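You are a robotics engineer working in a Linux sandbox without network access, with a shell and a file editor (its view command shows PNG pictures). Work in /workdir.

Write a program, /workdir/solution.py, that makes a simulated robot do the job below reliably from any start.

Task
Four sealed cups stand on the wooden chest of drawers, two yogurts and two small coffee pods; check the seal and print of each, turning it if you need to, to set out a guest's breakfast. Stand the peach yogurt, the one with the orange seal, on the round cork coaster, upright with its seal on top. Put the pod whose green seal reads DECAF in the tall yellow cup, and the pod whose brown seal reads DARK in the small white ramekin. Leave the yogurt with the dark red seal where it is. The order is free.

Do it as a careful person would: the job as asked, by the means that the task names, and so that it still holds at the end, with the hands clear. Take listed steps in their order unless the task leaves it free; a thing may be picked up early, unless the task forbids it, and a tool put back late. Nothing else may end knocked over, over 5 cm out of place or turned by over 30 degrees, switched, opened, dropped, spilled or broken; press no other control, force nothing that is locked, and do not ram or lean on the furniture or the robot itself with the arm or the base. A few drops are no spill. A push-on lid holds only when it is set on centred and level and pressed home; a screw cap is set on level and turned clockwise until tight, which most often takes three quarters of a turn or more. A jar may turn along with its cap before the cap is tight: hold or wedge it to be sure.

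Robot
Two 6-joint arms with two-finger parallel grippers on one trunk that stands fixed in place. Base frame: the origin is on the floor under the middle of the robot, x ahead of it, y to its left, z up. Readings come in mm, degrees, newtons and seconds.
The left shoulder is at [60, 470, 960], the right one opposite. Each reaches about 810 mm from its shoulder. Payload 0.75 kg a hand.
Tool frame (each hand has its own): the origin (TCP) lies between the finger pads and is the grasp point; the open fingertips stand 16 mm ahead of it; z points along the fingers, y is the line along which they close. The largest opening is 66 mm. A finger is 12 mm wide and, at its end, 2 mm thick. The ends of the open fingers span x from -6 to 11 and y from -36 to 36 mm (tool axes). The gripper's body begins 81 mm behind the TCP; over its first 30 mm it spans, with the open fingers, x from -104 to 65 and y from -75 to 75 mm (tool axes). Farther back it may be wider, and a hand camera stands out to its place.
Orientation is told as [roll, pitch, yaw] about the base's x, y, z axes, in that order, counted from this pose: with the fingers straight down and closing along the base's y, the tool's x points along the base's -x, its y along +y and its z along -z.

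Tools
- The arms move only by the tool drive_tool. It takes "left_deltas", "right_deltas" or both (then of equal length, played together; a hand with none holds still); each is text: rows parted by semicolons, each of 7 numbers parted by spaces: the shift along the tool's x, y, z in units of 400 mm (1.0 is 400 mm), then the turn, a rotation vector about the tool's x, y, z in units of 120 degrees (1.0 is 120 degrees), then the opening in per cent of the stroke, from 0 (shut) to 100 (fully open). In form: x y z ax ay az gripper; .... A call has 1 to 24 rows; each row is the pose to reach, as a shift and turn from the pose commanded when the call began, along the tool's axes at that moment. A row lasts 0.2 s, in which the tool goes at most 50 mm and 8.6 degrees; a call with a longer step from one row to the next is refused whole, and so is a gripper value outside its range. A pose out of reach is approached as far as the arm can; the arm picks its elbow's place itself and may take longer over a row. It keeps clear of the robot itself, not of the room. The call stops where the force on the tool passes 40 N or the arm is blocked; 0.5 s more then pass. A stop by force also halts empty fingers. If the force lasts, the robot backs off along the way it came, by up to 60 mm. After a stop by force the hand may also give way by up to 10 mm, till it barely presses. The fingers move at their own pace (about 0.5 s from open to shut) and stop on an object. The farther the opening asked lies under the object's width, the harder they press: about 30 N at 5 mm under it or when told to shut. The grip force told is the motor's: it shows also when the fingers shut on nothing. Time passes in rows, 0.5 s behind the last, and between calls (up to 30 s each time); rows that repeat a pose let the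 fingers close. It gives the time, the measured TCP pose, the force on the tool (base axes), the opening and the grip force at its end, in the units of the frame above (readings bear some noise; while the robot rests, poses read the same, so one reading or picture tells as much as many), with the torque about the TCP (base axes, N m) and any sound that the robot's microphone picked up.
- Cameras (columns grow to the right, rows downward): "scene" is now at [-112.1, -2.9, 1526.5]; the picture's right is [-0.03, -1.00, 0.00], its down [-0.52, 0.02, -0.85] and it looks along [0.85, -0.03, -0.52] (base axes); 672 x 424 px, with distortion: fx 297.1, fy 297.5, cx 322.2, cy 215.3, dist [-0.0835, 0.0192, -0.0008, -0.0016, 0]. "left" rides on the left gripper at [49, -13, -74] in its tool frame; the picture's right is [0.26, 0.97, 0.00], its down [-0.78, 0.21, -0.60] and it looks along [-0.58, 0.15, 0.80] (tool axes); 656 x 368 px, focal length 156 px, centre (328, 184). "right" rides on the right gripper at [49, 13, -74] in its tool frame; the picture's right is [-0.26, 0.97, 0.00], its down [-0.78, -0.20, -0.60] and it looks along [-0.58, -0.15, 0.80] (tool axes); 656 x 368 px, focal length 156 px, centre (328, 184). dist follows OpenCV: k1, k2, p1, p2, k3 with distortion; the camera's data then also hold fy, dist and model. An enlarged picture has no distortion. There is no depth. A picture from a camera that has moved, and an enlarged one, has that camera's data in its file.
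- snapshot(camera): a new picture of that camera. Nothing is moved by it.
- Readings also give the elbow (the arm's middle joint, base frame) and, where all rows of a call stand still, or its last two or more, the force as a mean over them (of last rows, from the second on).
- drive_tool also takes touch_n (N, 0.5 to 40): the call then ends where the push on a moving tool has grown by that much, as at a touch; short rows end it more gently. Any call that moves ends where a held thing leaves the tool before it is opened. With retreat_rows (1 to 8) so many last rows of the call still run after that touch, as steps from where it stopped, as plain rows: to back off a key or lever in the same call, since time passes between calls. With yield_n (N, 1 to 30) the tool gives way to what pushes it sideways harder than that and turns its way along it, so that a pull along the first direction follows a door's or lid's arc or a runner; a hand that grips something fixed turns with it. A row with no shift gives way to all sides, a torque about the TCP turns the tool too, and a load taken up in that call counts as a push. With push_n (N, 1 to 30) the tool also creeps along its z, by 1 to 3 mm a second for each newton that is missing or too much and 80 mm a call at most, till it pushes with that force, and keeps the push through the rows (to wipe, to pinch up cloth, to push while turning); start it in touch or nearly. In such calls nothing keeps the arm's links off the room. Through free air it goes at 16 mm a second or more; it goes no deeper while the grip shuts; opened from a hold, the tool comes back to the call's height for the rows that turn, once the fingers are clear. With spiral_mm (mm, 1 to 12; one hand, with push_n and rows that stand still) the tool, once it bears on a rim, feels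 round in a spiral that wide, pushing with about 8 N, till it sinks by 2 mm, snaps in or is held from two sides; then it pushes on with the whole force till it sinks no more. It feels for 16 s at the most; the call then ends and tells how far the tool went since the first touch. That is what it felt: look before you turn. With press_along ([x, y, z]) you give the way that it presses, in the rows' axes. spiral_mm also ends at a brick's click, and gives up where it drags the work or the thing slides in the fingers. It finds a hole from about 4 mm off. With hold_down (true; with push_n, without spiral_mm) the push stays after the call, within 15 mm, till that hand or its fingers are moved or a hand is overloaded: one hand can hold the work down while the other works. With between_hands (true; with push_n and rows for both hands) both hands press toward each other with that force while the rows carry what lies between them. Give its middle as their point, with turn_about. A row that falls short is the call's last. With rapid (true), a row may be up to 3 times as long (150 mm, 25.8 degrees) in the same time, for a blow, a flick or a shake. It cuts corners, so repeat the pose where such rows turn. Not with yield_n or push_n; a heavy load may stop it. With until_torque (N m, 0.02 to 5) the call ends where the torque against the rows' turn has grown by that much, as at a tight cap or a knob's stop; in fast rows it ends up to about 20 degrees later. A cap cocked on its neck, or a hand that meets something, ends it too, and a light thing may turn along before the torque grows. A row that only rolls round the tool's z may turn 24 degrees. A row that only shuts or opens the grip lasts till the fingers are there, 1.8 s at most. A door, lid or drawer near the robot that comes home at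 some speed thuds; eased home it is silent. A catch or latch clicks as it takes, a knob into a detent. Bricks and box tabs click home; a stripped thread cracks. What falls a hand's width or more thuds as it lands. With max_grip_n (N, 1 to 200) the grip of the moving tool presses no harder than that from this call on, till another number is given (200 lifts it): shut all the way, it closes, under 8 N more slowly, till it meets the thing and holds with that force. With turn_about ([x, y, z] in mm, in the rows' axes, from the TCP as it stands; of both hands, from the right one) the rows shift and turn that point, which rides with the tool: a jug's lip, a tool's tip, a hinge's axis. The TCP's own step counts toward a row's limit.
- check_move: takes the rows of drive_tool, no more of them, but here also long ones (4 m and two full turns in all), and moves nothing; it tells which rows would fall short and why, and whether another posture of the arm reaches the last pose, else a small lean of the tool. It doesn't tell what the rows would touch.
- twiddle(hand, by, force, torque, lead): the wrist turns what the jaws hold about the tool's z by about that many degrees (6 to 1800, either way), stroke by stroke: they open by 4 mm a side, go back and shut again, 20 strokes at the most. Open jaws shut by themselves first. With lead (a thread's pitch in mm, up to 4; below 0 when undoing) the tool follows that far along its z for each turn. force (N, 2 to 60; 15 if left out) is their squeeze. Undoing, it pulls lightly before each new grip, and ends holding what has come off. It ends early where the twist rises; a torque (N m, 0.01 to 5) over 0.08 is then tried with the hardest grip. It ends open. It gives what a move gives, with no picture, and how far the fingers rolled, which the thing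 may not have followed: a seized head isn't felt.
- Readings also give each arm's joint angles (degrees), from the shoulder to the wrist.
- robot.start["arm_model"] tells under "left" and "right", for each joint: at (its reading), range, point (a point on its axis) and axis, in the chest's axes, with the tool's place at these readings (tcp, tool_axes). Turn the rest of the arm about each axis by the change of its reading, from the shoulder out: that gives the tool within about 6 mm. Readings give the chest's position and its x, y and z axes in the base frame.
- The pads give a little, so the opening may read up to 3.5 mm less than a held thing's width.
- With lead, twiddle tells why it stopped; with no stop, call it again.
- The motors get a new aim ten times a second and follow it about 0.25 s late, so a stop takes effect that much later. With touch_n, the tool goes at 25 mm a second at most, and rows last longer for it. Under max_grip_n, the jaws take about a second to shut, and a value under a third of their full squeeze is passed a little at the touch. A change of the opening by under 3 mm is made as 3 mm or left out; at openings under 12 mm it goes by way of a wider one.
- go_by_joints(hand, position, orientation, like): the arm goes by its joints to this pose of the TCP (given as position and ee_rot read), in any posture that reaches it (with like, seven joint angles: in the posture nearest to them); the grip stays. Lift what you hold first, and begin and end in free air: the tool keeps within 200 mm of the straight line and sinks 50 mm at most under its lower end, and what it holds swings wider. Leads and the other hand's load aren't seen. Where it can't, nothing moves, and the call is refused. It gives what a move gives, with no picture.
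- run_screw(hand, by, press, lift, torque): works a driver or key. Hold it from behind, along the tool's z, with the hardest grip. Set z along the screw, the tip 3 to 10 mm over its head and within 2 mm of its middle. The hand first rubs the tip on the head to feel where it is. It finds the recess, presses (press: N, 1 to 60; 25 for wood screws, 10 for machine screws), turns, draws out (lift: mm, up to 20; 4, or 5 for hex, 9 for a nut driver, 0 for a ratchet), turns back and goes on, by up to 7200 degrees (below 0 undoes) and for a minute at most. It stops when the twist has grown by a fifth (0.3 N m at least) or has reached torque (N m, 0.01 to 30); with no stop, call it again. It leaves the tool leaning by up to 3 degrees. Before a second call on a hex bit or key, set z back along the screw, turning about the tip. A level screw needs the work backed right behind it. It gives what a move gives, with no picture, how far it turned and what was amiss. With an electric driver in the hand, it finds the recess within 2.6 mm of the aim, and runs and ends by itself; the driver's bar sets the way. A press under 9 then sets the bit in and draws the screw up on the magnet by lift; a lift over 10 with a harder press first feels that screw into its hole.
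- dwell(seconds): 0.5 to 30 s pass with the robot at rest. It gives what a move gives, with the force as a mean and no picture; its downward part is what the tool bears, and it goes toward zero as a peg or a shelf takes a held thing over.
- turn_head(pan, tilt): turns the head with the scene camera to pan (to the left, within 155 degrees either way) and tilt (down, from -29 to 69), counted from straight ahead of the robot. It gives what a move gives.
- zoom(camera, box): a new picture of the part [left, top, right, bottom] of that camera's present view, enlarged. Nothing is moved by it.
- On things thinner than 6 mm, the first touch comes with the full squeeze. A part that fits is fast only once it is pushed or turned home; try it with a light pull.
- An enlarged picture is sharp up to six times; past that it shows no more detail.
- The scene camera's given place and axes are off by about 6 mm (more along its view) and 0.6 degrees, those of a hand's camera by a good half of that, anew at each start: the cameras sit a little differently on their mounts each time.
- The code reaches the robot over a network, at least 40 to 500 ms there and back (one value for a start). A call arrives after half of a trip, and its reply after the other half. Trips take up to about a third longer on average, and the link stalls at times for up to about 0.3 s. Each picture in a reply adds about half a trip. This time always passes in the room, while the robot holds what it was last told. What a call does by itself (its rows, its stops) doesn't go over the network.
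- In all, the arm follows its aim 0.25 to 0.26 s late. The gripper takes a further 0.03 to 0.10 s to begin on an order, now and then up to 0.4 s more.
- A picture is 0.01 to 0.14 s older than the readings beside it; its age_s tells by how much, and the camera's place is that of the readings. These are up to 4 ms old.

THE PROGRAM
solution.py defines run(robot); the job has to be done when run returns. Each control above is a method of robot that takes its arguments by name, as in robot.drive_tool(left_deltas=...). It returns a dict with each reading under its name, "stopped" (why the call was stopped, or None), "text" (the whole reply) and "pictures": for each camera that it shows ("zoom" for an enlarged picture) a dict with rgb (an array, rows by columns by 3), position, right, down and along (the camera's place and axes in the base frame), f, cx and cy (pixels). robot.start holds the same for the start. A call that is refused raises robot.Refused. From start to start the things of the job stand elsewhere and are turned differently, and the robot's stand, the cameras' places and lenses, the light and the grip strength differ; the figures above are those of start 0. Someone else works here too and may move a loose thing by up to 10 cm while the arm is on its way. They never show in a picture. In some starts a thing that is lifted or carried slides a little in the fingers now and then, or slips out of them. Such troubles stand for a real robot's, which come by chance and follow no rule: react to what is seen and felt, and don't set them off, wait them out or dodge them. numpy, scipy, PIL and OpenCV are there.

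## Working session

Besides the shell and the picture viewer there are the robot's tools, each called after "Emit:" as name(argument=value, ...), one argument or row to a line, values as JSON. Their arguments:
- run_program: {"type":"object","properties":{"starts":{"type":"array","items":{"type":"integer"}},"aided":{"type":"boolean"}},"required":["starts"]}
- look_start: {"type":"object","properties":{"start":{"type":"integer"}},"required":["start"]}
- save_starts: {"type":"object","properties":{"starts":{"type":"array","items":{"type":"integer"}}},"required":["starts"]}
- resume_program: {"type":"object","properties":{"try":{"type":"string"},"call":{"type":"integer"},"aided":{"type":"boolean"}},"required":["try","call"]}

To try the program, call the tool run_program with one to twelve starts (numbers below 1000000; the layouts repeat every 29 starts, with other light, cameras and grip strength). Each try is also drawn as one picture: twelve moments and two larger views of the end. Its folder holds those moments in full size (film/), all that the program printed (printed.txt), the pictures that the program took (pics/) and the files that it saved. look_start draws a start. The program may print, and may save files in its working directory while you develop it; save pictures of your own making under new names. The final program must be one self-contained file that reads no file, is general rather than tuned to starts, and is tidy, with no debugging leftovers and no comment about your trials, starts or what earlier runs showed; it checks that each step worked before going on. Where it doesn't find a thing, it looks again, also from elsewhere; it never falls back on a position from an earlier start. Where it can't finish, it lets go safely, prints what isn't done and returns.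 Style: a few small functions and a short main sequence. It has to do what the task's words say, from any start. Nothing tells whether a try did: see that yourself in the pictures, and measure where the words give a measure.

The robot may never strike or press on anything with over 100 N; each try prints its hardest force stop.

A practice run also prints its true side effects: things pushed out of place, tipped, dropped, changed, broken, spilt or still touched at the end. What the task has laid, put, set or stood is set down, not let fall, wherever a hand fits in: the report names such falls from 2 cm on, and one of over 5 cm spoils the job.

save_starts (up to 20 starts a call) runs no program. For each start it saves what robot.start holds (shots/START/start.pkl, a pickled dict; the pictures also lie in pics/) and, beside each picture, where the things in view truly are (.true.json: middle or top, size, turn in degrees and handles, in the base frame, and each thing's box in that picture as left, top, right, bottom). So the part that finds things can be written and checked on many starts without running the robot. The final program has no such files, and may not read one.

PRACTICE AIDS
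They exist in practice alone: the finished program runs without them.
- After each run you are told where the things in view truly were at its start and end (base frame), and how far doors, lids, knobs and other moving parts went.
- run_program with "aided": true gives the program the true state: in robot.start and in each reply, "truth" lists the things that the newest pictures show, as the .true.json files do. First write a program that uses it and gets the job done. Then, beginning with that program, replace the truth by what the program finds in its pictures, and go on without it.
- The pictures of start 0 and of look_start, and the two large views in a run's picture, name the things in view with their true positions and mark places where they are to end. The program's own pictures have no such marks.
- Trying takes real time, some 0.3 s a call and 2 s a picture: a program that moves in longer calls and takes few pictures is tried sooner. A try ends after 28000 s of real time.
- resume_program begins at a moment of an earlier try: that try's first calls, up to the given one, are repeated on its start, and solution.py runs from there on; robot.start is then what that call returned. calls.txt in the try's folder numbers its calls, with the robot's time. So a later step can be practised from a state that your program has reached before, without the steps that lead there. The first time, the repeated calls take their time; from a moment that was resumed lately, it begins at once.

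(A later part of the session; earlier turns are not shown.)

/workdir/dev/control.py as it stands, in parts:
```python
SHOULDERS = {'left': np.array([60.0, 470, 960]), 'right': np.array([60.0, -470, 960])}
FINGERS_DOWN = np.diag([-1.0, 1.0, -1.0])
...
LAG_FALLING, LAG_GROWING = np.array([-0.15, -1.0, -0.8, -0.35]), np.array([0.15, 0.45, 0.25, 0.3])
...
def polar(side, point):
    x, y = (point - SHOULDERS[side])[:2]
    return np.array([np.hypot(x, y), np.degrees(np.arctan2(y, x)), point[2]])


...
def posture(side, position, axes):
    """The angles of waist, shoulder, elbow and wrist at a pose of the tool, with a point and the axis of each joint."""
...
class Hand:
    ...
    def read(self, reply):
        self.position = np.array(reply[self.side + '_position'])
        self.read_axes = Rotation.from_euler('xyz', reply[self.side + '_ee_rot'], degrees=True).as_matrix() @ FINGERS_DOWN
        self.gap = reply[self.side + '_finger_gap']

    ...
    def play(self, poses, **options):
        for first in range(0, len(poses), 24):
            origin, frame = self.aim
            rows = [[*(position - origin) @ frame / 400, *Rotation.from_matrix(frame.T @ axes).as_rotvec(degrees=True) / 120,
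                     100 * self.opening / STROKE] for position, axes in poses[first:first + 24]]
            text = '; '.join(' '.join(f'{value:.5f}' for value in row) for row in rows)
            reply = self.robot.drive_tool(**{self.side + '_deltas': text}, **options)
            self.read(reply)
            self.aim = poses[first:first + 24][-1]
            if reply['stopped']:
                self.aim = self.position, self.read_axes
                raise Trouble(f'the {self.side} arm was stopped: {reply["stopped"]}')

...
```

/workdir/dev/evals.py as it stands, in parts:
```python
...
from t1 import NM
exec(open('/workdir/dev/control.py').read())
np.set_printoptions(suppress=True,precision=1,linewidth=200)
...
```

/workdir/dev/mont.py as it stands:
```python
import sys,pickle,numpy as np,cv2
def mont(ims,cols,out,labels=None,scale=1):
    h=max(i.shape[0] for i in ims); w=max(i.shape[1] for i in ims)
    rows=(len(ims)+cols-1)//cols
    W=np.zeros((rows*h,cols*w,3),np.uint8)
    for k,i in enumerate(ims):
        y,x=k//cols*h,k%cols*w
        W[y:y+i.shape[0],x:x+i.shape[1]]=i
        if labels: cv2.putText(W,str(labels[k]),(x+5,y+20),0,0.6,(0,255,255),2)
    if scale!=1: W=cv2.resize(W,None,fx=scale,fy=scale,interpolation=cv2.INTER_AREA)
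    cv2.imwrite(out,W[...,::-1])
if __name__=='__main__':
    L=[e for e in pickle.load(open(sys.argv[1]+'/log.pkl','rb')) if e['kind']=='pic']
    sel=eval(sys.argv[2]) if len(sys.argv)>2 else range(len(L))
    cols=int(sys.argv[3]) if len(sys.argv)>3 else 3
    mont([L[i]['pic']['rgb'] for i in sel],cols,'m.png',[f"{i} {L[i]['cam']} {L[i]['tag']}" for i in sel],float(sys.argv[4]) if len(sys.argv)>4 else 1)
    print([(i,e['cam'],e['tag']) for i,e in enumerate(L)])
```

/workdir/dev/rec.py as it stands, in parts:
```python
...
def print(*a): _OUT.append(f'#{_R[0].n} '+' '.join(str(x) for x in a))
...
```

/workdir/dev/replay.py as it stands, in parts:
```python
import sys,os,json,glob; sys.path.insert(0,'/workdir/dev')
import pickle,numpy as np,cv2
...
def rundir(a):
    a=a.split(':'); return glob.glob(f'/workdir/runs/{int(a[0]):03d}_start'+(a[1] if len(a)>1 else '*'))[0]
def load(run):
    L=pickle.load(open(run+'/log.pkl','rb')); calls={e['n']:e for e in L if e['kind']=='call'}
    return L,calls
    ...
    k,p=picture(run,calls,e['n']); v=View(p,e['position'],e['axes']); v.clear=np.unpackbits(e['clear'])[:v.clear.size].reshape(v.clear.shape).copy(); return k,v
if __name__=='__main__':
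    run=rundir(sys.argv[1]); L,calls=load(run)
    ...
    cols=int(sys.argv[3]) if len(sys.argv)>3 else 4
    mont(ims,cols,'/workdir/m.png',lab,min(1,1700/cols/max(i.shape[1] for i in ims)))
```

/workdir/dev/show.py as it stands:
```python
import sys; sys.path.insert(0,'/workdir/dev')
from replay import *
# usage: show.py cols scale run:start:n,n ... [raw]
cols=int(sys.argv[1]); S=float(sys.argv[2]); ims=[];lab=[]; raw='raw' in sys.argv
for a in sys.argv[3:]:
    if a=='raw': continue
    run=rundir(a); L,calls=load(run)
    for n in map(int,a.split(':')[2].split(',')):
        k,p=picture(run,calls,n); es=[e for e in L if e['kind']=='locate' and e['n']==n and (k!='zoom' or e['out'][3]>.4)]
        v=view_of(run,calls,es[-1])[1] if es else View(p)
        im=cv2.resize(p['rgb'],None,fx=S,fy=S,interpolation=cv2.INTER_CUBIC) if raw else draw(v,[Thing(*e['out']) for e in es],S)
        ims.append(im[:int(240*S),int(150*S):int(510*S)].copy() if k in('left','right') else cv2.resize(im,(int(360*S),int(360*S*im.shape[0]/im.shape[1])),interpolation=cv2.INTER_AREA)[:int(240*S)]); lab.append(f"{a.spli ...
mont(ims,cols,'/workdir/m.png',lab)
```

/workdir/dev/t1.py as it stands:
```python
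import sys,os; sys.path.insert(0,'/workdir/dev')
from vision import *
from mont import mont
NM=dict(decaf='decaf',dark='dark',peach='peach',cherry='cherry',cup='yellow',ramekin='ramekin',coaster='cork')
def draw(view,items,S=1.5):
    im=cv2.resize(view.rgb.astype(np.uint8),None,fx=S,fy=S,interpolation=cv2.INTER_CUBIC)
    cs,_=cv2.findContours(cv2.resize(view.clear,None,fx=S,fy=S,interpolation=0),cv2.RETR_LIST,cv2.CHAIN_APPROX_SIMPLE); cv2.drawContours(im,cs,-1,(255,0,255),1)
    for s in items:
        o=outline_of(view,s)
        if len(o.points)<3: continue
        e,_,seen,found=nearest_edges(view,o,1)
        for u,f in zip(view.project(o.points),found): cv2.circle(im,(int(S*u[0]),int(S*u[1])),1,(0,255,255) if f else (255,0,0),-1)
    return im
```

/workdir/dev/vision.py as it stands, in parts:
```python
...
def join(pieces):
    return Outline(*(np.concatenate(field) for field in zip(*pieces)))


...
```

Emit:
run_program(
  starts=[2,4,18,3,5,6],
  aided=true,
)

```text
start 2: the program ran to its end; ended at 169 s after 94 calls; force stops 0; side effects: none; picture: runs/010_start2/film.png
truly, at the start (base frame, mm): peach yogurt cup middle [375.0, 90.0, 1033.0], turned -10.0 degrees; cork coaster middle [364.0, 211.0, 1004.0], turned 115.0 degrees; decaf coffee pod middle [357.0, 313.0, 1021.0], turned 90.0 degrees; yellow child cup middle [505.0, 74.0, 1043.0], turned 57.0 degrees; dark coffee pod middle [347.0, -191.0, 1021.0], turned 46.0 degrees; ramekin middle [362.0, -53.0, 1020.0], turned -134.0 degrees; orange napkin middle [528.0, 229.0, 1001.0], its own corners [[389.0, 371.0, 1001.0], [386.0, 100.0, 1000.0], [659.0, 92.0, 1001.0], [662.0, 363.0, 1001.0]], 100% lying open; pantry right door middle [305.0, 766.0, 1044.0], turned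 to 0.0 degrees (shut 0.0, open 100.0); cherry yogurt cup middle [500.0, -100.0, 1033.0], turned 90.0 degrees
truly, at the end (base frame, mm): peach yogurt cup middle [363.0, 212.0, 1039.0], turned -17.0 degrees; cork coaster middle [362.0, 209.0, 1003.0], turned 113.0 degrees; yellow child cup middle [503.0, 75.0, 1043.0], turned 55.0 degrees; dark coffee pod middle [366.0, -52.0, 1026.0], turned 56.0 degrees; ramekin middle [362.0, -53.0, 1020.0], turned -134.0 degrees; orange napkin middle [528.0, 229.0, 1001.0], its own corners [[389.0, 370.0, 1001.0], [386.0, 100.0, 1001.0], [659.0, 92.0, 1001.0], [662.0, 363.0, 1001.0]], 100% lying open; cherry yogurt cup middle [500.0, -100.0, 1033.0], turned 90.0 degrees; pantry right door middle [305.0, 766.0, 1044.0], turned to 0.0 degrees (shut 0.0, open 100.0); blue napkin middle [528.0, -111.0, 1000.0], its own corners [[389.0, 31.0, 1001.0], [386.0, -240.0, 1001.0], [659.0, -248.0, 1002.0], [662.0, 23.0, 1002.0]], 100% lying open
truly, parts that move: pantry right door turns from 0 (shut) to 100 (open) degrees: 0 at the start, 0 to 0 on the way, 0 at the end; linen chest top drawer slides from 0 (shut) to 280 (open) mm: 0 at the start, 0 to 0 on the way, 0 at the end; linen chest second drawer slides from 0 (shut) to 280 (open) mm: -0 at the start, -0 to -0 on the way, -0 at the end

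start 4: the program ran to its end; ended at 199 s after 101 calls; force stops 0; side effects: none; picture: runs/010_start4/film.png
truly, at the start (base frame, mm): peach yogurt cup middle [360.0, 80.0, 1033.0], turned 90.0 degrees; cork coaster middle [373.0, 180.0, 1004.0], turned 90.0 degrees; decaf coffee pod middle [355.0, 316.0, 1021.0], turned -112.0 degrees; yellow child cup middle [599.0, 43.0, 1043.0], turned -28.0 degrees; dark coffee pod middle [349.0, -160.0, 1021.0], turned -88.0 degrees; ramekin middle [370.0, -20.0, 1021.0], turned 90.0 degrees; orange napkin middle [528.0, 229.0, 1001.0], its own corners [[389.0, 370.0, 1001.0], [386.0, 100.0, 1001.0], [659.0, 92.0, 1001.0], [662.0, 363.0, 1001.0]], 100% lying open; pantry right door middle [305.0, 766.0, 1044.0], turned to 0.0 degrees (shut 0.0, open 100.0); cherry yogurt cup middle [500.0, -100.0, 1033.0], turned 90.0 degrees
truly, at the end (base frame, mm): peach yogurt cup middle [372.0, 181.0, 1039.0], turned 86.0 degrees; cork coaster middle [374.0, 180.0, 1003.0], turned 89.0 degrees; yellow child cup middle [599.0, 43.0, 1043.0], turned -28.0 degrees; dark coffee pod middle [375.0, -21.0, 1026.0], turned -84.0 degrees; ramekin middle [370.0, -20.0, 1021.0], turned 91.0 degrees; orange napkin middle [528.0, 229.0, 1001.0], its own corners [[389.0, 371.0, 1001.0], [386.0, 100.0, 1001.0], [659.0, 92.0, 1001.0], [662.0, 363.0, 1001.0]], 100% lying open; cherry yogurt cup middle [500.0, -100.0, 1033.0], turned 90.0 degrees; pantry right door middle [305.0, 766.0, 1044.0], turned to 0.0 degrees (shut 0.0, open 100.0); blue napkin middle [528.0, -111.0, 1000.0], its own corners [[389.0, 31.0, 1001.0], [386.0, -240.0, 1001.0], [659.0, -248.0, 1002.0], [662.0, 23.0, 1002.0]], 100% lying open
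truly, parts that move: pantry right door turns from 0 (shut) to 100 (open) degrees: 0 at the start, 0 to 0 on the way, 0 at the end; linen chest top drawer slides from 0 (shut) to 280 (open) mm: 0 at the start, 0 to 0 on the way, 0 at the end; linen chest second drawer slides from 0 (shut) to 280 (open) mm: -0 at the start, -0 to -0 on the way, -0 at the end

start 18: the program ran to its end; ended at 312 s after 176 calls; force stops 0; side effects: coaster was pushed out of place; picture: runs/010_start18/film.png
truly, at the start (base frame, mm): peach yogurt cup middle [360.0, -20.0, 1033.0], turned 90.0 degrees; cork coaster middle [373.0, 80.0, 1004.0], turned 90.0 degrees; decaf coffee pod middle [341.0, 188.0, 1021.0], turned 112.0 degrees; yellow child cup middle [510.0, -54.0, 1043.0], turned 102.0 degrees; dark coffee pod middle [341.0, -206.0, 1021.0], turned 111.0 degrees; ramekin middle [370.0, -120.0, 1021.0], turned 90.0 degrees; pantry right door middle [305.0, 666.0, 1044.0], turned to 0.0 degrees (shut 0.0, open 100.0); cherry yogurt cup middle [500.0, -200.0, 1033.0], turned 90.0 degrees; blue napkin middle [528.0, -211.0, 1000.0], its own corners [[389.0, -69.0, 1001.0], [386.0, -340.0, 1001.0], [659.0, -348.0, 1002.0], [662.0, -77.0, 1002.0]], 100% lying open
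truly, at the end (base frame, mm): peach yogurt cup middle [367.0, 185.0, 1039.0], turned 107.0 degrees; cork coaster middle [369.0, 182.0, 1003.0], turned 104.0 degrees; yellow child cup middle [512.0, -52.0, 1043.0], turned 104.0 degrees; dark coffee pod middle [370.0, -121.0, 1026.0], turned 117.0 degrees; ramekin middle [371.0, -120.0, 1021.0], turned 90.0 degrees; pantry right door middle [305.0, 666.0, 1044.0], turned to 0.0 degrees (shut 0.0, open 100.0); cherry yogurt cup middle [500.0, -200.0, 1033.0], turned 90.0 degrees; blue napkin middle [528.0, -211.0, 1000.0], its own corners [[389.0, -69.0, 1001.0], [386.0, -340.0, 1001.0], [659.0, -348.0, 1002.0], [662.0, -77.0, 1002.0]], 100% lying open; orange napkin middle [528.0, 127.0, 1000.0], its own corners [[387.0, 268.0, 1001.0], [387.0, -3.0, 1001.0], [660.0, -7.0, 1001.0], [661.0, 263.0, 1001.0]], 100% lying open
truly, parts that move: pantry right door turns from 0 (shut) to 100 (open) degrees: 0 at the start, 0 to 0 on the way, 0 at the end; linen chest top drawer slides from 0 (shut) to 280 (open) mm: 0 at the start, 0 to 0 on the way, 0 at the end; linen chest second drawer slides from 0 (shut) to 280 (open) mm: -0 at the start, -0 to -0 on the way, -0 at the end
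#82 TROUBLE sight the coaster is not seen from the left hand
#97 NOTE put back
#122 TROUBLE sight the coaster is not seen from the left hand
#135 NOTE put back

start 3: the program ran to its end; ended at 191 s after 96 calls; force stops 0; side effects: none; picture: runs/010_start3/film.png
truly, at the start (base frame, mm): peach yogurt cup middle [360.0, 80.0, 1033.0], turned 90.0 degrees; cork coaster middle [381.0, 202.0, 1004.0], turned 95.0 degrees; decaf coffee pod middle [344.0, 323.0, 1021.0], turned -50.0 degrees; yellow child cup middle [475.0, 72.0, 1043.0], turned -87.0 degrees; dark coffee pod middle [360.0, -201.0, 1021.0], turned 4.0 degrees; ramekin middle [382.0, -38.0, 1021.0], turned -53.0 degrees; orange napkin middle [528.0, 229.0, 1001.0], its own corners [[389.0, 371.0, 1001.0], [386.0, 100.0, 1001.0], [659.0, 92.0, 1001.0], [662.0, 363.0, 1001.0]], 100% lying open; pantry right door middle [305.0, 766.0, 1044.0], turned to 0.0 degrees (shut 0.0, open 100.0); cherry yogurt cup middle [500.0, -100.0, 1033.0], turned 90.0 degrees
truly, at the end (base frame, mm): peach yogurt cup middle [380.0, 201.0, 1039.0], turned 103.0 degrees; cork coaster middle [381.0, 202.0, 1003.0], turned 94.0 degrees; yellow child cup middle [477.0, 72.0, 1043.0], turned -87.0 degrees; dark coffee pod middle [385.0, -39.0, 1027.0], turned 8.0 degrees; ramekin middle [382.0, -38.0, 1021.0], turned -55.0 degrees; orange napkin middle [528.0, 229.0, 1001.0], its own corners [[389.0, 371.0, 1001.0], [386.0, 100.0, 1001.0], [659.0, 92.0, 1001.0], [662.0, 363.0, 1001.0]], 100% lying open; cherry yogurt cup middle [500.0, -100.0, 1033.0], turned 90.0 degrees; pantry right door middle [305.0, 766.0, 1044.0], turned to 0.0 degrees (shut 0.0, open 100.0); blue napkin middle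 [528.0, -111.0, 1000.0], its own corners [[389.0, 31.0, 1001.0], [386.0, -240.0, 1001.0], [659.0, -248.0, 1002.0], [662.0, 23.0, 1002.0]], 100% lying open
truly, parts that move: pantry right door turns from 0 (shut) to 100 (open) degrees: 0 at the start, 0 to 0 on the way, 0 at the end; linen chest top drawer slides from 0 (shut) to 280 (open) mm: 0 at the start, 0 to 0 on the way, 0 at the end; linen chest second drawer slides from 0 (shut) to 280 (open) mm: -0 at the start, -0 to -0 on the way, -0 at the end

start 5: the program ran to its end; ended at 190 s after 94 calls; force stops 0; side effects: none; picture: runs/010_start5/film.png
truly, at the start (base frame, mm): peach yogurt cup middle [360.0, 80.0, 1033.0], turned 90.0 degrees; cork coaster middle [375.0, 207.0, 1004.0], turned -174.0 degrees; decaf coffee pod middle [347.0, 305.0, 1021.0], turned 36.0 degrees; yellow child cup middle [520.0, 47.0, 1043.0], turned -54.0 degrees; dark coffee pod middle [354.0, -165.0, 1021.0], turned 61.0 degrees; ramekin middle [370.0, -20.0, 1021.0], turned 90.0 degrees; orange napkin middle [528.0, 229.0, 1001.0], its own corners [[389.0, 371.0, 1001.0], [386.0, 100.0, 1001.0], [659.0, 92.0, 1001.0], [662.0, 363.0, 1001.0]], 100% lying open; pantry right door middle [305.0, 766.0, 1044.0], turned to 0.0 degrees (shut 0.0, open 100.0); cherry yogurt cup middle [500.0, -100.0, 1033.0], turned 90.0 degrees; blue napkin middle [528.0, -111.0, 1000.0], its own corners [[389.0, 31.0, 1001.0], [386.0, -240.0, 1001.0], [659.0, -248.0, 1002.0], [662.0, 23.0, 1002.0]], 100% lying open
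truly, at the end (base frame, mm): peach yogurt cup middle [374.0, 207.0, 1039.0], turned 94.0 degrees; cork coaster middle [374.0, 207.0, 1003.0], turned -175.0 degrees; yellow child cup middle [519.0, 50.0, 1043.0], turned -51.0 degrees; dark coffee pod middle [373.0, -19.0, 1026.0], turned 71.0 degrees; ramekin middle [370.0, -20.0, 1021.0], turned 90.0 degrees; orange napkin middle [528.0, 229.0, 1001.0], its own corners [[389.0, 370.0, 1001.0], [386.0, 100.0, 1001.0], [659.0, 92.0, 1001.0], [662.0, 363.0, 1001.0]], 100% lying open; cherry yogurt cup middle [500.0, -100.0, 1033.0], turned 90.0 degrees; pantry right door middle [305.0, 766.0, 1044.0], turned to 0.0 degrees (shut 0.0, open 100.0); blue napkin middle [528.0, -111.0, 1000.0], its own corners [[389.0, 31.0, 1001.0], [386.0, -240.0, 1001.0], [659.0, -248.0, 1002.0], [662.0, 23.0, 1002.0]], 100% lying open
truly, parts that move: pantry right door turns from 0 (shut) to 100 (open) degrees: 0 at the start, 0 to 0 on the way, 0 at the end; linen chest top drawer slides from 0 (shut) to 280 (open) mm: 0 at the start, 0 to 0 on the way, 0 at the end; linen chest second drawer slides from 0 (shut) to 280 (open) mm: -0 at the start, -0 to -0 on the way, -0 at the end

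start 6: the program ran to its end; ended at 180 s after 99 calls; force stops 0; side effects: none; picture: runs/010_start6/film.png
truly, at the start (base frame, mm): peach yogurt cup middle [360.0, 80.0, 1033.0], turned 90.0 degrees; cork coaster middle [373.0, 180.0, 1004.0], turned 90.0 degrees; decaf coffee pod middle [352.0, 349.0, 1021.0], turned 173.0 degrees; yellow child cup middle [543.0, 62.0, 1043.0], turned 150.0 degrees; dark coffee pod middle [362.0, -129.0, 1021.0], turned 178.0 degrees; ramekin middle [381.0, -25.0, 1021.0], turned 2.0 degrees; orange napkin middle [528.0, 229.0, 1001.0], its own corners [[389.0, 370.0, 1001.0], [386.0, 100.0, 1001.0], [659.0, 92.0, 1001.0], [662.0, 363.0, 1001.0]], 100% lying open; pantry right door middle [305.0, 766.0, 1044.0], turned to 0.0 degrees (shut 0.0, open 100.0); cherry yogurt cup middle [500.0, -100.0, 1033.0], turned 90.0 degrees
truly, at the end (base frame, mm): peach yogurt cup middle [373.0, 179.0, 1039.0], turned 92.0 degrees; cork coaster middle [369.0, 178.0, 1004.0], turned 89.0 degrees; yellow child cup middle [542.0, 63.0, 1043.0], turned 150.0 degrees; dark coffee pod middle [383.0, -26.0, 1027.0], turned -176.0 degrees; ramekin middle [381.0, -25.0, 1021.0], turned 2.0 degrees; orange napkin middle [525.0, 226.0, 1001.0], its own corners [[386.0, 368.0, 1001.0], [382.0, 99.0, 1001.0], [654.0, 88.0, 1001.0], [660.0, 359.0, 1001.0]], 100% lying open; cherry yogurt cup middle [500.0, -100.0, 1033.0], turned 90.0 degrees; pantry right door middle [305.0, 766.0, 1044.0], turned to 0.0 degrees (shut 0.0, open 100.0); blue napkin middle [528.0, -111.0, 1000.0], its own corners [[389.0, 31.0, 1001.0], [386.0, -240.0, 1001.0], [659.0, -248.0, 1002.0], [662.0, 23.0, 1002.0]], 100% lying open
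truly, parts that move: pantry right door turns from 0 (shut) to 100 (open) degrees: 0 at the start, 0 to 0 on the way, 0 at the end; linen chest top drawer slides from 0 (shut) to 280 (open) mm: 0 at the start, 0 to 0 on the way, 0 at the end; linen chest second drawer slides from 0 (shut) to 280 (open) mm: -0 at the start, -0 to -0 on the way, -0 at the end
```

```bash
cd /workdir; awk '/PLAN peach/{f=1} f' runs/010_start18/out.txt | cut -c1-150 | head -64
```

```text
#70 PLAN peach left [[-55.0, -59.0], [-55.0, -52.0]]
#71      glide l [ 338.    6. 1136.] miss [0.9 0.2 5.5] gap 65.3
#72   see peach [ 364.6  -15.4 1025.8] moved [ 4.8 16.  -6.6] lean 3.2 q 0.78
#72       twist [ 0.9 -3.  -0.5] [ 367.5  -20.5 1027.7]
#73      glide l [ 333.   37. 1061.] miss [-3.6  0.7  9.1] gap 65.3
#74      glide l [ 333.   37. 1061.] miss [-0.2 -0.7  1.7] gap 65.3
#75   see peach [ 361.5  -25.6 1027.6] moved [-5.9 -5.1 -0.2] lean 0.1 q 0.73
#75       twist [ 0.8 -3.1 -0.4] [ 361.6  -25.6 1027.7]
#76      glide l [ 346.    0. 1036.] miss [-0.2 -2.3  1. ] gap 65.3
#77   see peach [ 361.1  -25.2 1027.4] moved [-0.6  0.4 -0.3] lean 0.3 q 0.69
#77       twist [ 1.  -2.8 -0.6] [ 361.   -25.1 1027.3]
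#78      glide l [ 358.  -21. 1018.] miss [-1.7  1.4  0.5] gap 65.3
#79         T peach [359.0, -22.0, 1033.0] 0
#79   grip 0 gap 57.4
#80         T peach [360.0, -21.0, 1039.0] 1
#80      glide l [ 359.  -24. 1037.] miss [-1.4 -0.8 12.3] gap 57.4
#81         T peach [372.0, 77.0, 1039.0] 1
#81         T cork [373.0, 142.0, 1004.0] 1
#81      glide l [ 371.   76. 1037.] miss [0.1 0.  3.7] gap 59.4
#82   held peach [ 373.7   73.6 1033.2] moved [ 0.3 -1.1 -9.4] lean 1.7 q 0.94
#82   see coaster [ 342.2   76.2 1014.6] moved [-31.2   1.3  16.7] lean 0.1 q 0.26
#82 TROUBLE sight the coaster is not seen from the left hand
#83         T peach [373.0, 79.0, 1053.0] 2
#83      glide l [ 371.   76. 1047.] miss [-1.7 -2.   0.2] gap 59.4
#84         T peach [359.0, -21.0, 1043.0] 2
#84      glide l [ 359.  -22. 1047.] miss [ 0.4 -0.9 10. ] gap 59.4
#85         T peach [361.0, -22.0, 1048.0] 1
#85      glide l [ 359.  -22. 1047.] miss [-1.8  1.   5.1] gap 59.4
#86         T peach [361.0, -20.0, 1044.0] 2
#86      glide l [ 359.  -22. 1047.] miss [-1.6 -1.4  9.2] gap 59.4
#90 SURVEY dark(376,-134)0.80 cher(500,-212)0.85 cup(513,-63)0.85 rame(370,-132)0.96 coas(372,132)0.65
#91         T peach [359.0, -22.0, 1049.0] 1
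#91      glide l [ 359.  -22. 1046.] miss [-0.   0.4  4.1] gap 59.4
#92         T peach [359.0, -22.0, 1052.0] 1
#92      glide l [ 359.  -22. 1046.] miss [-0.4  0.2  0.7] gap 59.4
#93         T peach [362.0, -18.0, 1036.0] 0
#93      glide l [ 359.  -22. 1028.] miss [-2.3 -3.2 -1.7] gap 59.4
#94         T peach [362.0, -19.0, 1033.0] 1
#94      glide l [ 359.  -22. 1028.] miss [-2.4 -2.   1.1] gap 59.4
#95         T peach [361.0, -22.0, 1033.0] 1
#95      glide l [ 359.  -22. 1028.] miss [-1.1 -0.   1.1] gap 59.4
#96   grip 66 gap 66.0
#97      glide l [ 330.   26. 1067.] miss [-1.5  1.1 12.8] gap 66.0
#97 NOTE put back
#98   grip 66 gap 66.0
#99      glide l [ 310.   60. 1084.] miss [ 0.9 -2.2 -1.4] gap 66.0
#100      glide l [ 309.   62. 1140.] miss [ 1.2 -0.5  1.7] gap 66.0
#101      glide l [ 216.  361. 1160.] miss [ 2.7 -3.2 -2.4] gap 66.0
#105 SURVEY dark(376,-134)0.80 peac(360,-33)0.72 cher(500,-212)0.86 cup(513,-63)0.91 rame(370,-132)0.94 coas(372,132)1.00
#105 PLAN peach left [[-55.0, -59.0], [-55.0, -47.0]]
#106      glide l [ 338.    4. 1136.] miss [0.8 0.2 6.6] gap 66.0
#107   see peach [ 367.   -20.7 1028.5] moved [ 7.1 12.2 -3.9] lean 0.3 q 0.77
#107       twist [ 1.1 -3.1 -0.6] [ 367.1  -21.3 1028.6]
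#108      glide l [ 333.   36. 1062.] miss [-1.4 -0.2 10.5] gap 66.0
#109      glide l [ 333.   36. 1062.] miss [-1.4 -0.9  2.4] gap 66.0
#110   see peach [ 361.3  -26.6 1028.1] moved [-5.8 -5.3 -0.5] lean 0.5 q 0.79
#110       twist [ 1.1 -2.6 -0.6] [ 361.1  -26.3 1027.4]
#111      glide l [ 346.   -1. 1035.] miss [-2.   0.6  2.2] gap 66.0
#112      glide l [ 346.   -1. 1035.] miss [-0.1  1.2  3.3] gap 66.0
#113      glide l [ 346.   -1. 1035.] miss [-1.5 -0.4  4.6] gap 66.0
#114   see peach [ 361.1  -26.3 1027.2] moved [-0.1  0.  -0.2] lean 0.4 q 0.83
#114       twist [ 1.1 -2.2 -0.6] [ 361.1  -26.2 1027. ]
#115      glide l [ 358.  -22. 1018.] miss [-1.4 -1.1  4.2] gap 66.0
#116      glide l [ 358.  -22. 1018.] miss [-2.4  0.2  2.7] gap 66.0
```

```bash
cd /workdir && python3 dev/show.py 4 1.15 10:18:68,70,73,82,108,110,113,122 2>&1 | tail -3; grep -n "snapshot" runs/010_start18/calls.txt | cut -c1-40 | tr '\n' ';'
```

```text
    (k,p),=calls[n]['pics'].items(); p=dict(p)
    ^^^^^^
ValueError: not enough values to unpack (expected 1, got 0)
6:6 15.8 s snapshot;11:11 23.0 s snapshot;13:13 25.9 s snapshot;15:15 28.2 s snapshot;22:22 43.0 s snapshot;24:24 45.4 s snapshot;34:34 65.3 s snapshot;38:38 82.9 s snapshot;43:43 90.9 s snapshot;45:45 93.3 s snapshot;47:47 95.5 s snapshot;53:53 106.2 s snapshot;55:55 108.2 s snapshot;63:63 124.6 s snapshot;67:67 129.7 s snapshot;72:72 139.8 s snapshot;75:75 144.2 s snapshot;77:77 146.2 s snapshot;82:82 153.8 s snapshot;87:87 161.6 s snapshot;102:102 189.7 s snapshot;107:107 199.7 s snapshot;110:110 204.0 s snapshot;114:114 209.3 s snapshot;122:122 222.8 s snapshot;127:127 231.6 s snapshot;140:140 256.8 s snapshot;145:145 266.4 s snapshot;148:148 270.9 s snapshot;151:151 274.8 s snapshot;160:160 291.1 s snapshot;162:162 293.0 s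 snapshot;169:169 306.3 s snapshot;173:173 311.7 s snapshot;
```

```bash
cd /workdir && cat > dev/lags.py <<'E'
import sys; sys.path.insert(0,'/workdir/dev')
from replay import *
exec(open('/workdir/dev/control.py').read())
np.set_printoptions(suppress=True,precision=2,linewidth=200)
def rot(e): return Rotation.from_euler('xyz',e,degrees=True).as_matrix()@FINGERS_DOWN
def moves(run):
    L,calls=load(run); r0=L[0]['r']
    aim={h:(np.array(r0[h+'_position']),rot(r0[h+'_ee_rot'])) for h in SHOULDERS}; cur=dict(aim)
    for n,c in calls.items():
        if c['name']!='drive_tool': continue
        h='left' if 'left_deltas' in c['kw'] else 'right'
        rows=np.array([[float(v) for v in r.split()] for r in c['kw'][h+'_deltas'].split(';')])
        p,R=aim[h]; poses=[(p+R@r[:3]*400,R@Rotation.from_rotvec(r[3:6]*120,degrees=True).as_matrix()) for r in rows]
        r=c['r']; new=(np.array(r[h+'_position']),rot(r[h+'_ee_rot']))
        a0=posture(h,*cur[h])[0]; a1=posture(h,*new)[0]
        aim[h]=new if r['stopped'] else poses[-1]; cur[h]=new
        yield dict(n=n,h=h,moved=a1-a0,lag=posture(h,*aim[h])[0]-a1,gap=r[h+'_finger_gap'],shut=rows[-1,6]==0,rows=len(rows),ang=a1,p=new[0],F=np.array(r[h+'_force']),poses=poses,stopped=r['stopped'])
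if __name__=='__main__':
    import matplotlib; matplotlib.use('Agg'); import matplotlib.pyplot as plt
    runs=sys.argv[1:]; f,ax=plt.subplots(4,len(runs),figsize=(18,11),sharey='row',sharex=True)
    for i,a in enumerate(runs):
        for m in moves(rundir(a)):
            if m['rows']==24: continue
            col='r' if m['shut'] and m['gap']>50 else 'orange' if m['shut'] else 'b' if m['h']=='left' else 'g'
            for j in range(4): ax[j,i].plot(np.arcsinh(m['moved'][j]*2),m['lag'][j],'.',color=col)
        ax[0,i].set_title(a)
        for j in range(4): ax[j,i].axhline(LAG_FALLING[j],c='k',lw=.5); ax[j,i].axhline(LAG_GROWING[j],c='k',lw=.5); ax[j,i].axvline(0,c='k',lw=.5)
    plt.tight_layout(); plt.savefig('/workdir/m.png',dpi=90)
E
python3 dev/lags.py 10:2 10:3 10:4 10:5 10:6 10:18
```

```text
Traceback (most recent call last):
  File "/workdir/dev/lags.py", line 19, in <module>
    import matplotlib; matplotlib.use('Agg'); import matplotlib.pyplot as plt
    ^^^^^^^^^^^^^^^^^
ModuleNotFoundError: No module named 'matplotlib'
```

View /workdir/m.png

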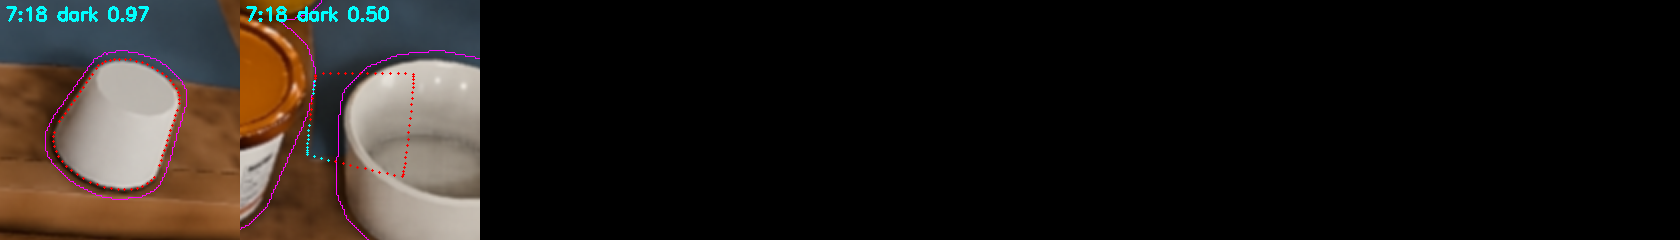

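```bash
cd /workdir && python3 - <<'E'
s=open('dev/lags.py').read()
s=s[:s.index("if __name__")]+'''if __name__=='__main__':
    runs=sys.argv[1:]; W,H=280,240; im=np.full((4*H,W*len(runs),3),255,np.uint8)
    P=lambda i,j,x,y:(int(i*W+W/2+x*30),int(j*H+H*.42-y*55))
    for i,a in enumerate(runs):
        for j in range(4):
            for y in (LAG_FALLING[j],LAG_GROWING[j]): cv2.line(im,P(i,j,-4.3,y),P(i,j,4.3,y),(150,150,150))
            cv2.line(im,P(i,j,0,1.5),P(i,j,0,-2.3),(150,150,150)); cv2.rectangle(im,(i*W,j*H),(i*W+W,j*H+H),(0,0,0))
        for m in moves(rundir(a)):
            if m['rows']==24: continue
            col=(0,0,255) if m['shut'] and m['gap']>50 else (0,160,255) if m['shut'] else (255,0,0) if m['h']=='left' else (0,160,0)
            for j in range(4): cv2.circle(im,P(i,j,np.arcsinh(m['moved'][j]*2)*.9,m['lag'][j]),2,col,-1)
        cv2.putText(im,a,(i*W+4,16),0,.5,(0,0,0))
    cv2.imwrite('/workdir/m.png',im)
'''
open('dev/lags.py','w').write(s)
E
python3 dev/lags.py 10:2 10:3 10:4 10:5 10:6 10:18
```

```text
(no output)
```

View /workdir/m.png

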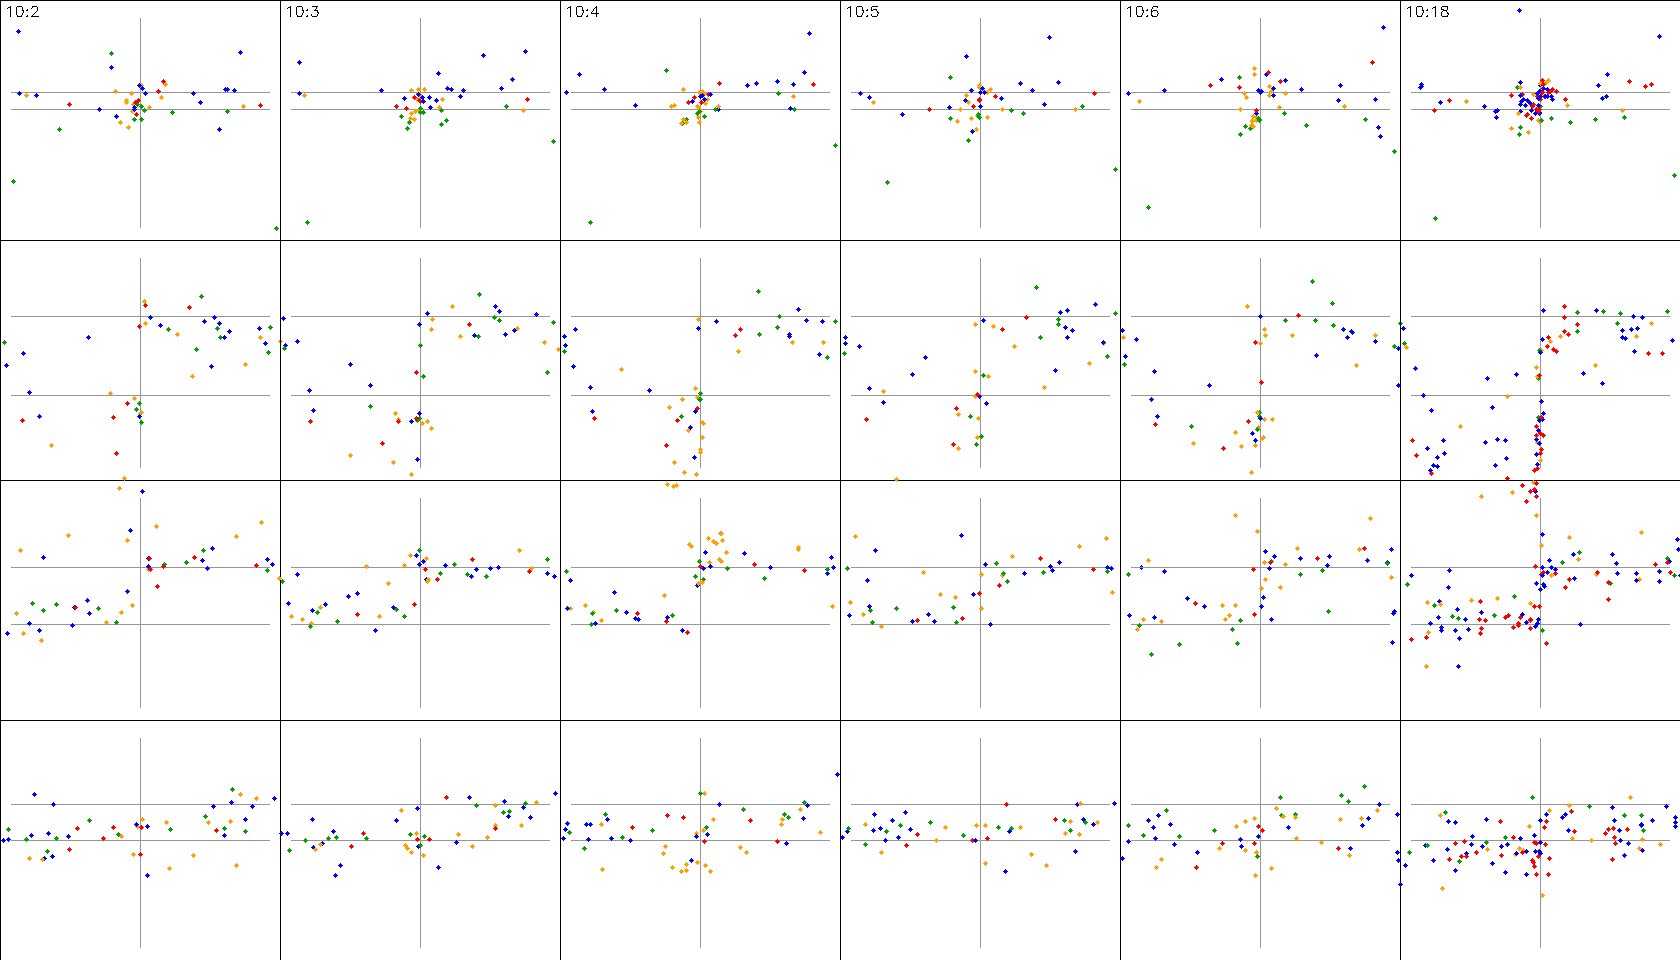

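```bash
cd /workdir && python3 - <<'E'
import sys; sys.path.insert(0,'dev')
from lags import *
for a in '10:2 10:3 10:4 10:5 10:6 10:18 7:18 7:1 6:0'.split():
  for h in SHOULDERS:
    out=[]
    for m in moves(rundir(a)):
        if m['h']!=h or m['rows']==24 or m['stopped']: continue
        q=[posture(h,*p)[0][1] for p in m['poses'][-4:]]
        if m['lag'][1]<-.9 and m['moved'][1]<-.15 and q[-1]<q[0]: out.append((int(polar(h,m['p'])[0]),round(m['lag'][1],1),'Y' if m['shut'] and m['gap']>50 else ''))
    print(a,h[0],' '.join(f'{r}:{l}{y}' for r,l,y in sorted(out)))
E
awk '/PLAN decaf/{f=1} /PLAN dark/{f=0} f' runs/010_start4/out.txt | cut -c1-120
```

```text
10:2 l 337:-0.9 393:-1.4Y 396:-1.5Y 429:-1.4 487:-2.1Y 586:-2.7 588:-2.5 589:-1.9
10:2 r 
10:3 l 351:-0.9 409:-1.5Y 412:-1.5Y 423:-1.3 484:-1.9Y 484:-1.5 566:-2.2 567:-2.4 567:-2.1
10:3 r 354:-1.2 397:-1.3
10:4 l 361:-0.9 416:-1.4Y 417:-1.4Y 425:-1.3 483:-1.9Y 675:-2.6 677:-2.6
10:4 r 376:-1.4 421:-1.6 541:-2.4 542:-1.1 543:-2.6 545:-1.2
10:5 l 407:-1.2Y 410:-1.4Y 430:-1.1 491:-1.9Y 622:-0.9
10:5 r 377:-1.4 422:-1.3
10:6 l 364:-1.1 421:-1.5Y 428:-1.4 485:-2.0Y 596:-2.4 625:-1.9 626:-1.9
10:6 r 408:-1.6
10:18 l 324:-1.0 366:-1.3 399:-1.6 420:-1.8Y 448:-2.1Y 476:-1.8 477:-1.8 478:-2.1 478:-1.8 500:-1.8 501:-2.5Y 501:-2.4Y 506:-2.4 511:-2.3 512:-2.1 513:-2.0 514:-2.3 520:-2.1 521:-2.3 576:-2.9Y 576:-2.7Y 576:-2.6Y 659:-2.8 693:-2.8
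10:18 r 380:-1.0
7:18 l 186:-0.9 398:-1.6 398:-1.3 445:-1.9 447:-2.3 507:-2.6Y 532:-2.4 592:-3.3Y 657:-2.9 688:-3.1
7:18 r 351:-0.9 383:-1.2 415:-0.9
7:1 l 407:-1.2 408:-1.2 551:-2.0 581:-2.6 583:-2.4 587:-2.3
7:1 r 450:-1.8 551:-2.6 587:-2.5
6:0 l 455:-1.5Y 458:-1.5Y 528:-1.9Y 619:-1.1
6:0 r 503:-0.9
#8 PLAN decaf left [[-65.0, -28.0], [-65.0, -38.0]]
#9      glide l [ 328.  329. 1113.] miss [-2.1 -1.1 -0.9] gap 66.1
#10   mount [ 45.4  -9.7 -71.3] 1.0
#10   see decaf [ 344.9  304.7 1027. ] moved [-21.4  -4.    6. ] lean 6.8 q 0.96
#10       twist [-5.5  0.7  3.9] [ 348.7  314.4 1025.5]
#11      glide l [ 283.  349. 1083.] miss [-0.1 -1.3 -4. ] gap 66.1
#12   see decaf [ 359.4  330.8 1032. ] moved [10.7 16.4  6.5] lean 3.0 q 0.86
#12       twist [-5.8  3.6  4.3] [ 357.1  332.7 1028.3]
#13      glide l [ 327.  348. 1067.] miss [-1.4 -2.5 -0.3] gap 66.1
#14   see decaf [ 364.3  335.7 1029.5] moved [7.2 3.  1.2] lean 0.4 q 0.62
#14       twist [-5.8  3.3  4.2] [ 364.5  335.5 1029.7]
#15      glide l [ 359.  339. 1056.] miss [-0.5  0.3 -2.5] gap 66.1
#16      glide l [ 359.  339. 1056.] miss [-1.1 -0.8 -0.1] gap 66.1
#17         T decaf [356.0, 318.0, 1021.0] 0
#17   grip 0 gap 42.3
#18         T decaf [360.0, 326.0, 1120.0] 1
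#18      glide l [ 360.  340. 1154.] miss [ 1.8  0.1 -3.8] gap 42.3
#19         T decaf [579.0, 65.0, 1113.0] 3
#19      glide l [ 582.   86. 1154.] miss [-1.   0.9  4.3] gap 42.3
#20      glide l [ 582.   86. 1154.] miss [-0.9  1.2  3.8] gap 42.3
#21      glide l [ 582.   86. 1154.] miss [-2.  -0.1  5.5] gap 42.3
#22   held decaf [ 588.7   84.  1121.9] moved [ 1.   2.5 -0.7] lean 2.4 q 0.72
#22   see cup [ 611.6   63.9 1051.3] moved [-1.7  4.4 -0.2] lean 0.1 q 0.53
#22       twist [-5.8  3.4  4.2] [ 611.5   63.9 1051.3]
#23         T decaf [605.0, 46.0, 1115.0] 3
#23      glide l [ 607.   67. 1155.] miss [-0.8  1.   4.7] gap 42.3
#24      glide l [ 607.   67. 1155.] miss [-1.2  0.6  4.4] gap 42.3
#25         T decaf [607.0, 47.0, 1113.0] 3
#25      glide l [ 607.   67. 1155.] miss [-2.6  0.1  6.4] gap 42.3
#26   held decaf [ 614.4   63.6 1122.7] moved [ 0.3 -0.4  0.2] lean 1.1 q 0.59
#26   see cup [ 605.9   62.  1052.7] moved [-5.6 -1.9  1.4] lean 0.3 q 0.78
#26       twist [-5.7  3.1  4.1] [ 606.2   61.6 1052.7]
#27         T decaf [599.0, 45.0, 1114.0] 3
#27      glide l [ 601.   65. 1157.] miss [-1.1  0.5  7. ] gap 42.3
#28         T decaf [598.0, 46.0, 1118.0] 3
#28      glide l [ 601.   65. 1157.] miss [ 0.3 -0.1  2.3] gap 42.3
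#29         T decaf [596.0, 44.0, 1074.0] 4
#29      glide l [ 601.   65. 1110.] miss [-0.2 -1.1 -0.1] gap 42.3
#30         T decaf [600.0, 44.0, 1026.0] 1
#30   grip 49.5 gap 49.3
#31      glide l [ 601.   66. 1139.] miss [ 0.5 -0.8 -4.9] gap 49.3
#32      glide l [ 216.  361. 1160.] miss [ 4.9 -2.1 -4.3] gap 66.1
#36 SURVEY dark(361,-175)0.98 peac(372,70)0.88 cher(514,-114)0.93 cup(615,32)0.85 rame(381,-32)0.95 coas(384,171)1.00
#40 SURVEY dark(361,-175)0.98 peac(371,70)0.88 cher(514,-114)0.91 cup(615,32)0.84 rame(381,-32)0.95 coas(384,171)0.98
```

```bash
cd /workdir && for s in 2 3 4 5 6 18; do echo "== $s"; grep -E "PLAN|grip|held|see (cup|ram|coa)|T (decaf|dark)" runs/010_start$s/out.txt | awk '/T d/{last=$0; if(after){printf "   ->%s %s %s %s %s\n",$3,$4,$5,$6,$7; after=0}; next} /grip 4|grip 5/{print last} {print}' | grep -vE "grip 66" | cut -c1-110 | sed 's/  */ /g' | grep -E "PLAN|grip|T d|peach|coa" ; done | awk '{printf "%s\n",$0}' | head -130
```

```text
== 2
#8 PLAN decaf left [[-35.0, -31.0], [-35.0, -43.0]]
#16 grip 0 gap 43.9
#26 T decaf [504.0, 73.0, 1026.0] 1
#26 grip 50.5 gap 50.4
#37 PLAN dark right [[-35.0, 44.0], [-35.0, 54.0]]
#46 grip 0 gap 43.9
#53 T dark [365.0, -52.0, 1026.0] 0
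#54 grip 51.4 gap 51.8
#65 PLAN peach left [[-55.0, -32.0], [-55.0, -43.0]]
#74 grip 0 gap 56.9
#77 held peach [ 378.5 225.6 1049.3] moved [-0.1 0.4 0.6] lean 1.0 q 0.82
#77 see coaster [368.1 214.9 999.2] moved [-11. -8.4 3. ] lean 0.3 q 0.77
#79 held peach [ 367.8 215.7 1048.8] moved [ 0.1 -0.1 0.2] lean 0.8 q 0.82
#79 see coaster [369.4 215.1 996.1] moved [ 1.4 0.1 -3. ] lean 0.6 q 0.90
== 3
#8 PLAN decaf left [[-35.0, -29.0], [-35.0, -44.0]]
#17 grip 0 gap 43.4
#27 T decaf [477.0, 72.0, 1026.0] 1
#27 grip 50.8 gap 50.4
#37 PLAN dark right [[-35.0, 42.0], [-35.0, 53.0]]
#47 grip 0 gap 43.4
#56 T dark [385.0, -39.0, 1027.0] 1
#56 grip 50.8 gap 50.4
#67 PLAN peach left [[-55.0, -52.0], [-55.0, -40.0]]
#77 grip 0 gap 57.4
#80 held peach [ 386.9 207.1 1056.5] moved [1.8 1.3 0.6] lean 1.6 q 0.78
#80 see coaster [ 384.8 208.1 1005.8] moved [-0.4 3.4 0.9] lean 0.7 q 0.88
#82 held peach [ 384.2 208.6 1055. ] moved [-0.1 0.2 -0.1] lean 0.3 q 0.76
#82 see coaster [ 384.4 207.8 1005.8] moved [-0.1 -0. 0. ] lean 0.4 q 0.91
== 4
#8 PLAN decaf left [[-65.0, -28.0], [-65.0, -38.0]]
#17 grip 0 gap 42.3
#30 T decaf [600.0, 44.0, 1026.0] 1
#30 grip 49.5 gap 49.3
#40 PLAN dark right [[-35.0, 44.0], [-35.0, 54.0]]
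#49 grip 0 gap 43.0
#62 T dark [375.0, -21.0, 1026.0] 1
#62 grip 50.3 gap 50.0
#73 PLAN peach left [[-55.0, -42.0], [-55.0, -43.0]]
#82 grip 0 gap 56.3
#85 held peach [ 378.7 193. 1058.2] moved [-0.4 0. 1.5] lean 2.2 q 0.84
#85 see coaster [ 379.3 194.4 1014.6] moved [-1. 2.1 8.6] lean 0.2 q 0.64
#87 held peach [ 379.7 195.2 1063.3] moved [0.1 0. 0. ] lean 0.1 q 0.81
#87 see coaster [ 382. 193.6 1012.1] moved [ 2.8 -0.9 -2.5] lean 0.5 q 0.66
#90 grip 65.9 gap 66.1
== 5
#8 PLAN decaf left [[-41.0, -30.0], [-41.0, -43.0]]
#16 grip 0 gap 43.5
#26 T decaf [518.0, 52.0, 1026.0] 0
#26 grip 50.9 gap 50.6
#37 PLAN dark right [[-35.0, 47.0], [-35.0, 57.0]]
#46 grip 0 gap 42.6
#54 T dark [373.0, -19.0, 1026.0] 1
#55 grip 49.8 gap 49.6
#66 PLAN peach left [[-55.0, -43.0], [-55.0, -41.0]]
#75 grip 0 gap 57.6
#78 held peach [ 384.5 210.4 1047.9] moved [-0.5 0.4 -0.1] lean 1.4 q 0.81
#78 see coaster [379.2 206.8 993.3] moved [-6.7 -2.6 -2.4] lean 0.3 q 0.93
#80 held peach [ 378.1 207.8 1046.8] moved [-0. -0.2 0.1] lean 0.6 q 0.78
#80 see coaster [380.2 207.7 993.6] moved [1. 1.1 0.3] lean 0.2 q 0.93
== 6
#8 PLAN decaf left [[-47.0, -21.0], [-47.0, -39.0]]
#16 grip 0 gap 43.0
#28 T decaf [542.0, 65.0, 1026.0] 0
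#28 grip 50.3 gap 50.1
#38 PLAN dark right [[-35.0, 48.0], [-35.0, 54.0]]
#48 grip 0 gap 43.0
#58 T dark [383.0, -25.0, 1026.0] 1
#59 grip 50.2 gap 49.9
#70 PLAN peach left [[-55.0, -41.0], [-55.0, -42.0]]
#80 grip 0 gap 56.8
#83 held peach [ 382.9 188.7 1056.3] moved [0.7 0.9 0.2] lean 1.5 q 0.79
#83 see coaster [ 380.2 183.3 1006.7] moved [-2.6 -4.7 3. ] lean 0.3 q 0.73
#85 held peach [ 378.4 182.7 1057.4] moved [-0.2 0. -0.3] lean 0.8 q 0.77
#85 see coaster [ 378.7 184.1 1006.7] moved [-1.3 0.9 0. ] lean 0.2 q 0.74
== 18
#9 PLAN decaf left [[-62.0, -46.0], [-62.0, -50.0]]
#17 grip 0 gap 42.9
#29 T decaf [512.0, -51.0, 1026.0] 1
#29 grip 49.8 gap 49.5
#41 PLAN dark right [[-35.0, 42.0], [-35.0, 48.0]]
#50 grip 0 gap 43.2
#59 T dark [370.0, -121.0, 1026.0] 1
#59 grip 50.5 gap 50.2
#70 PLAN peach left [[-55.0, -59.0], [-55.0, -52.0]]
#79 grip 0 gap 57.4
#82 held peach [ 373.7 73.6 1033.2] moved [ 0.3 -1.1 -9.4] lean 1.7 q 0.94
#82 see coaster [ 342.2 76.2 1014.6] moved [-31.2 1.3 16.7] lean 0.1 q 0.26
#105 PLAN peach left [[-55.0, -59.0], [-55.0, -47.0]]
#118 grip 0 gap 56.4
#122 held peach [ 374.5 145. 1033.6] moved [ -1.2 4.2 -13.9] lean 3.5 q 0.89
#122 see coaster [404.8 183.5 990.5] moved [31.8 44.8 -7.1] lean 0.1 q 0.47
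#143 PLAN peach left [[-55.0, -59.0], [-55.0, -44.0]]
#155 grip 0 gap 56.8
#160 held peach [ 373.1 181.5 1045.2] moved [-0.8 2. -0.1] lean 0.1 q 0.93
#160 see coaster [373.3 178.1 997.9] moved [ 0.8 -0.4 0.3] lean 0.4 q 0.93
#162 held peach [ 374.2 178.5 1044.2] moved [-0. -0. -0.] lean 0.2 q 0.88
#162 see coaster [373.1 178. 998.1] moved [0.1 0. 0.2] lean 0.3 q 0.97
```

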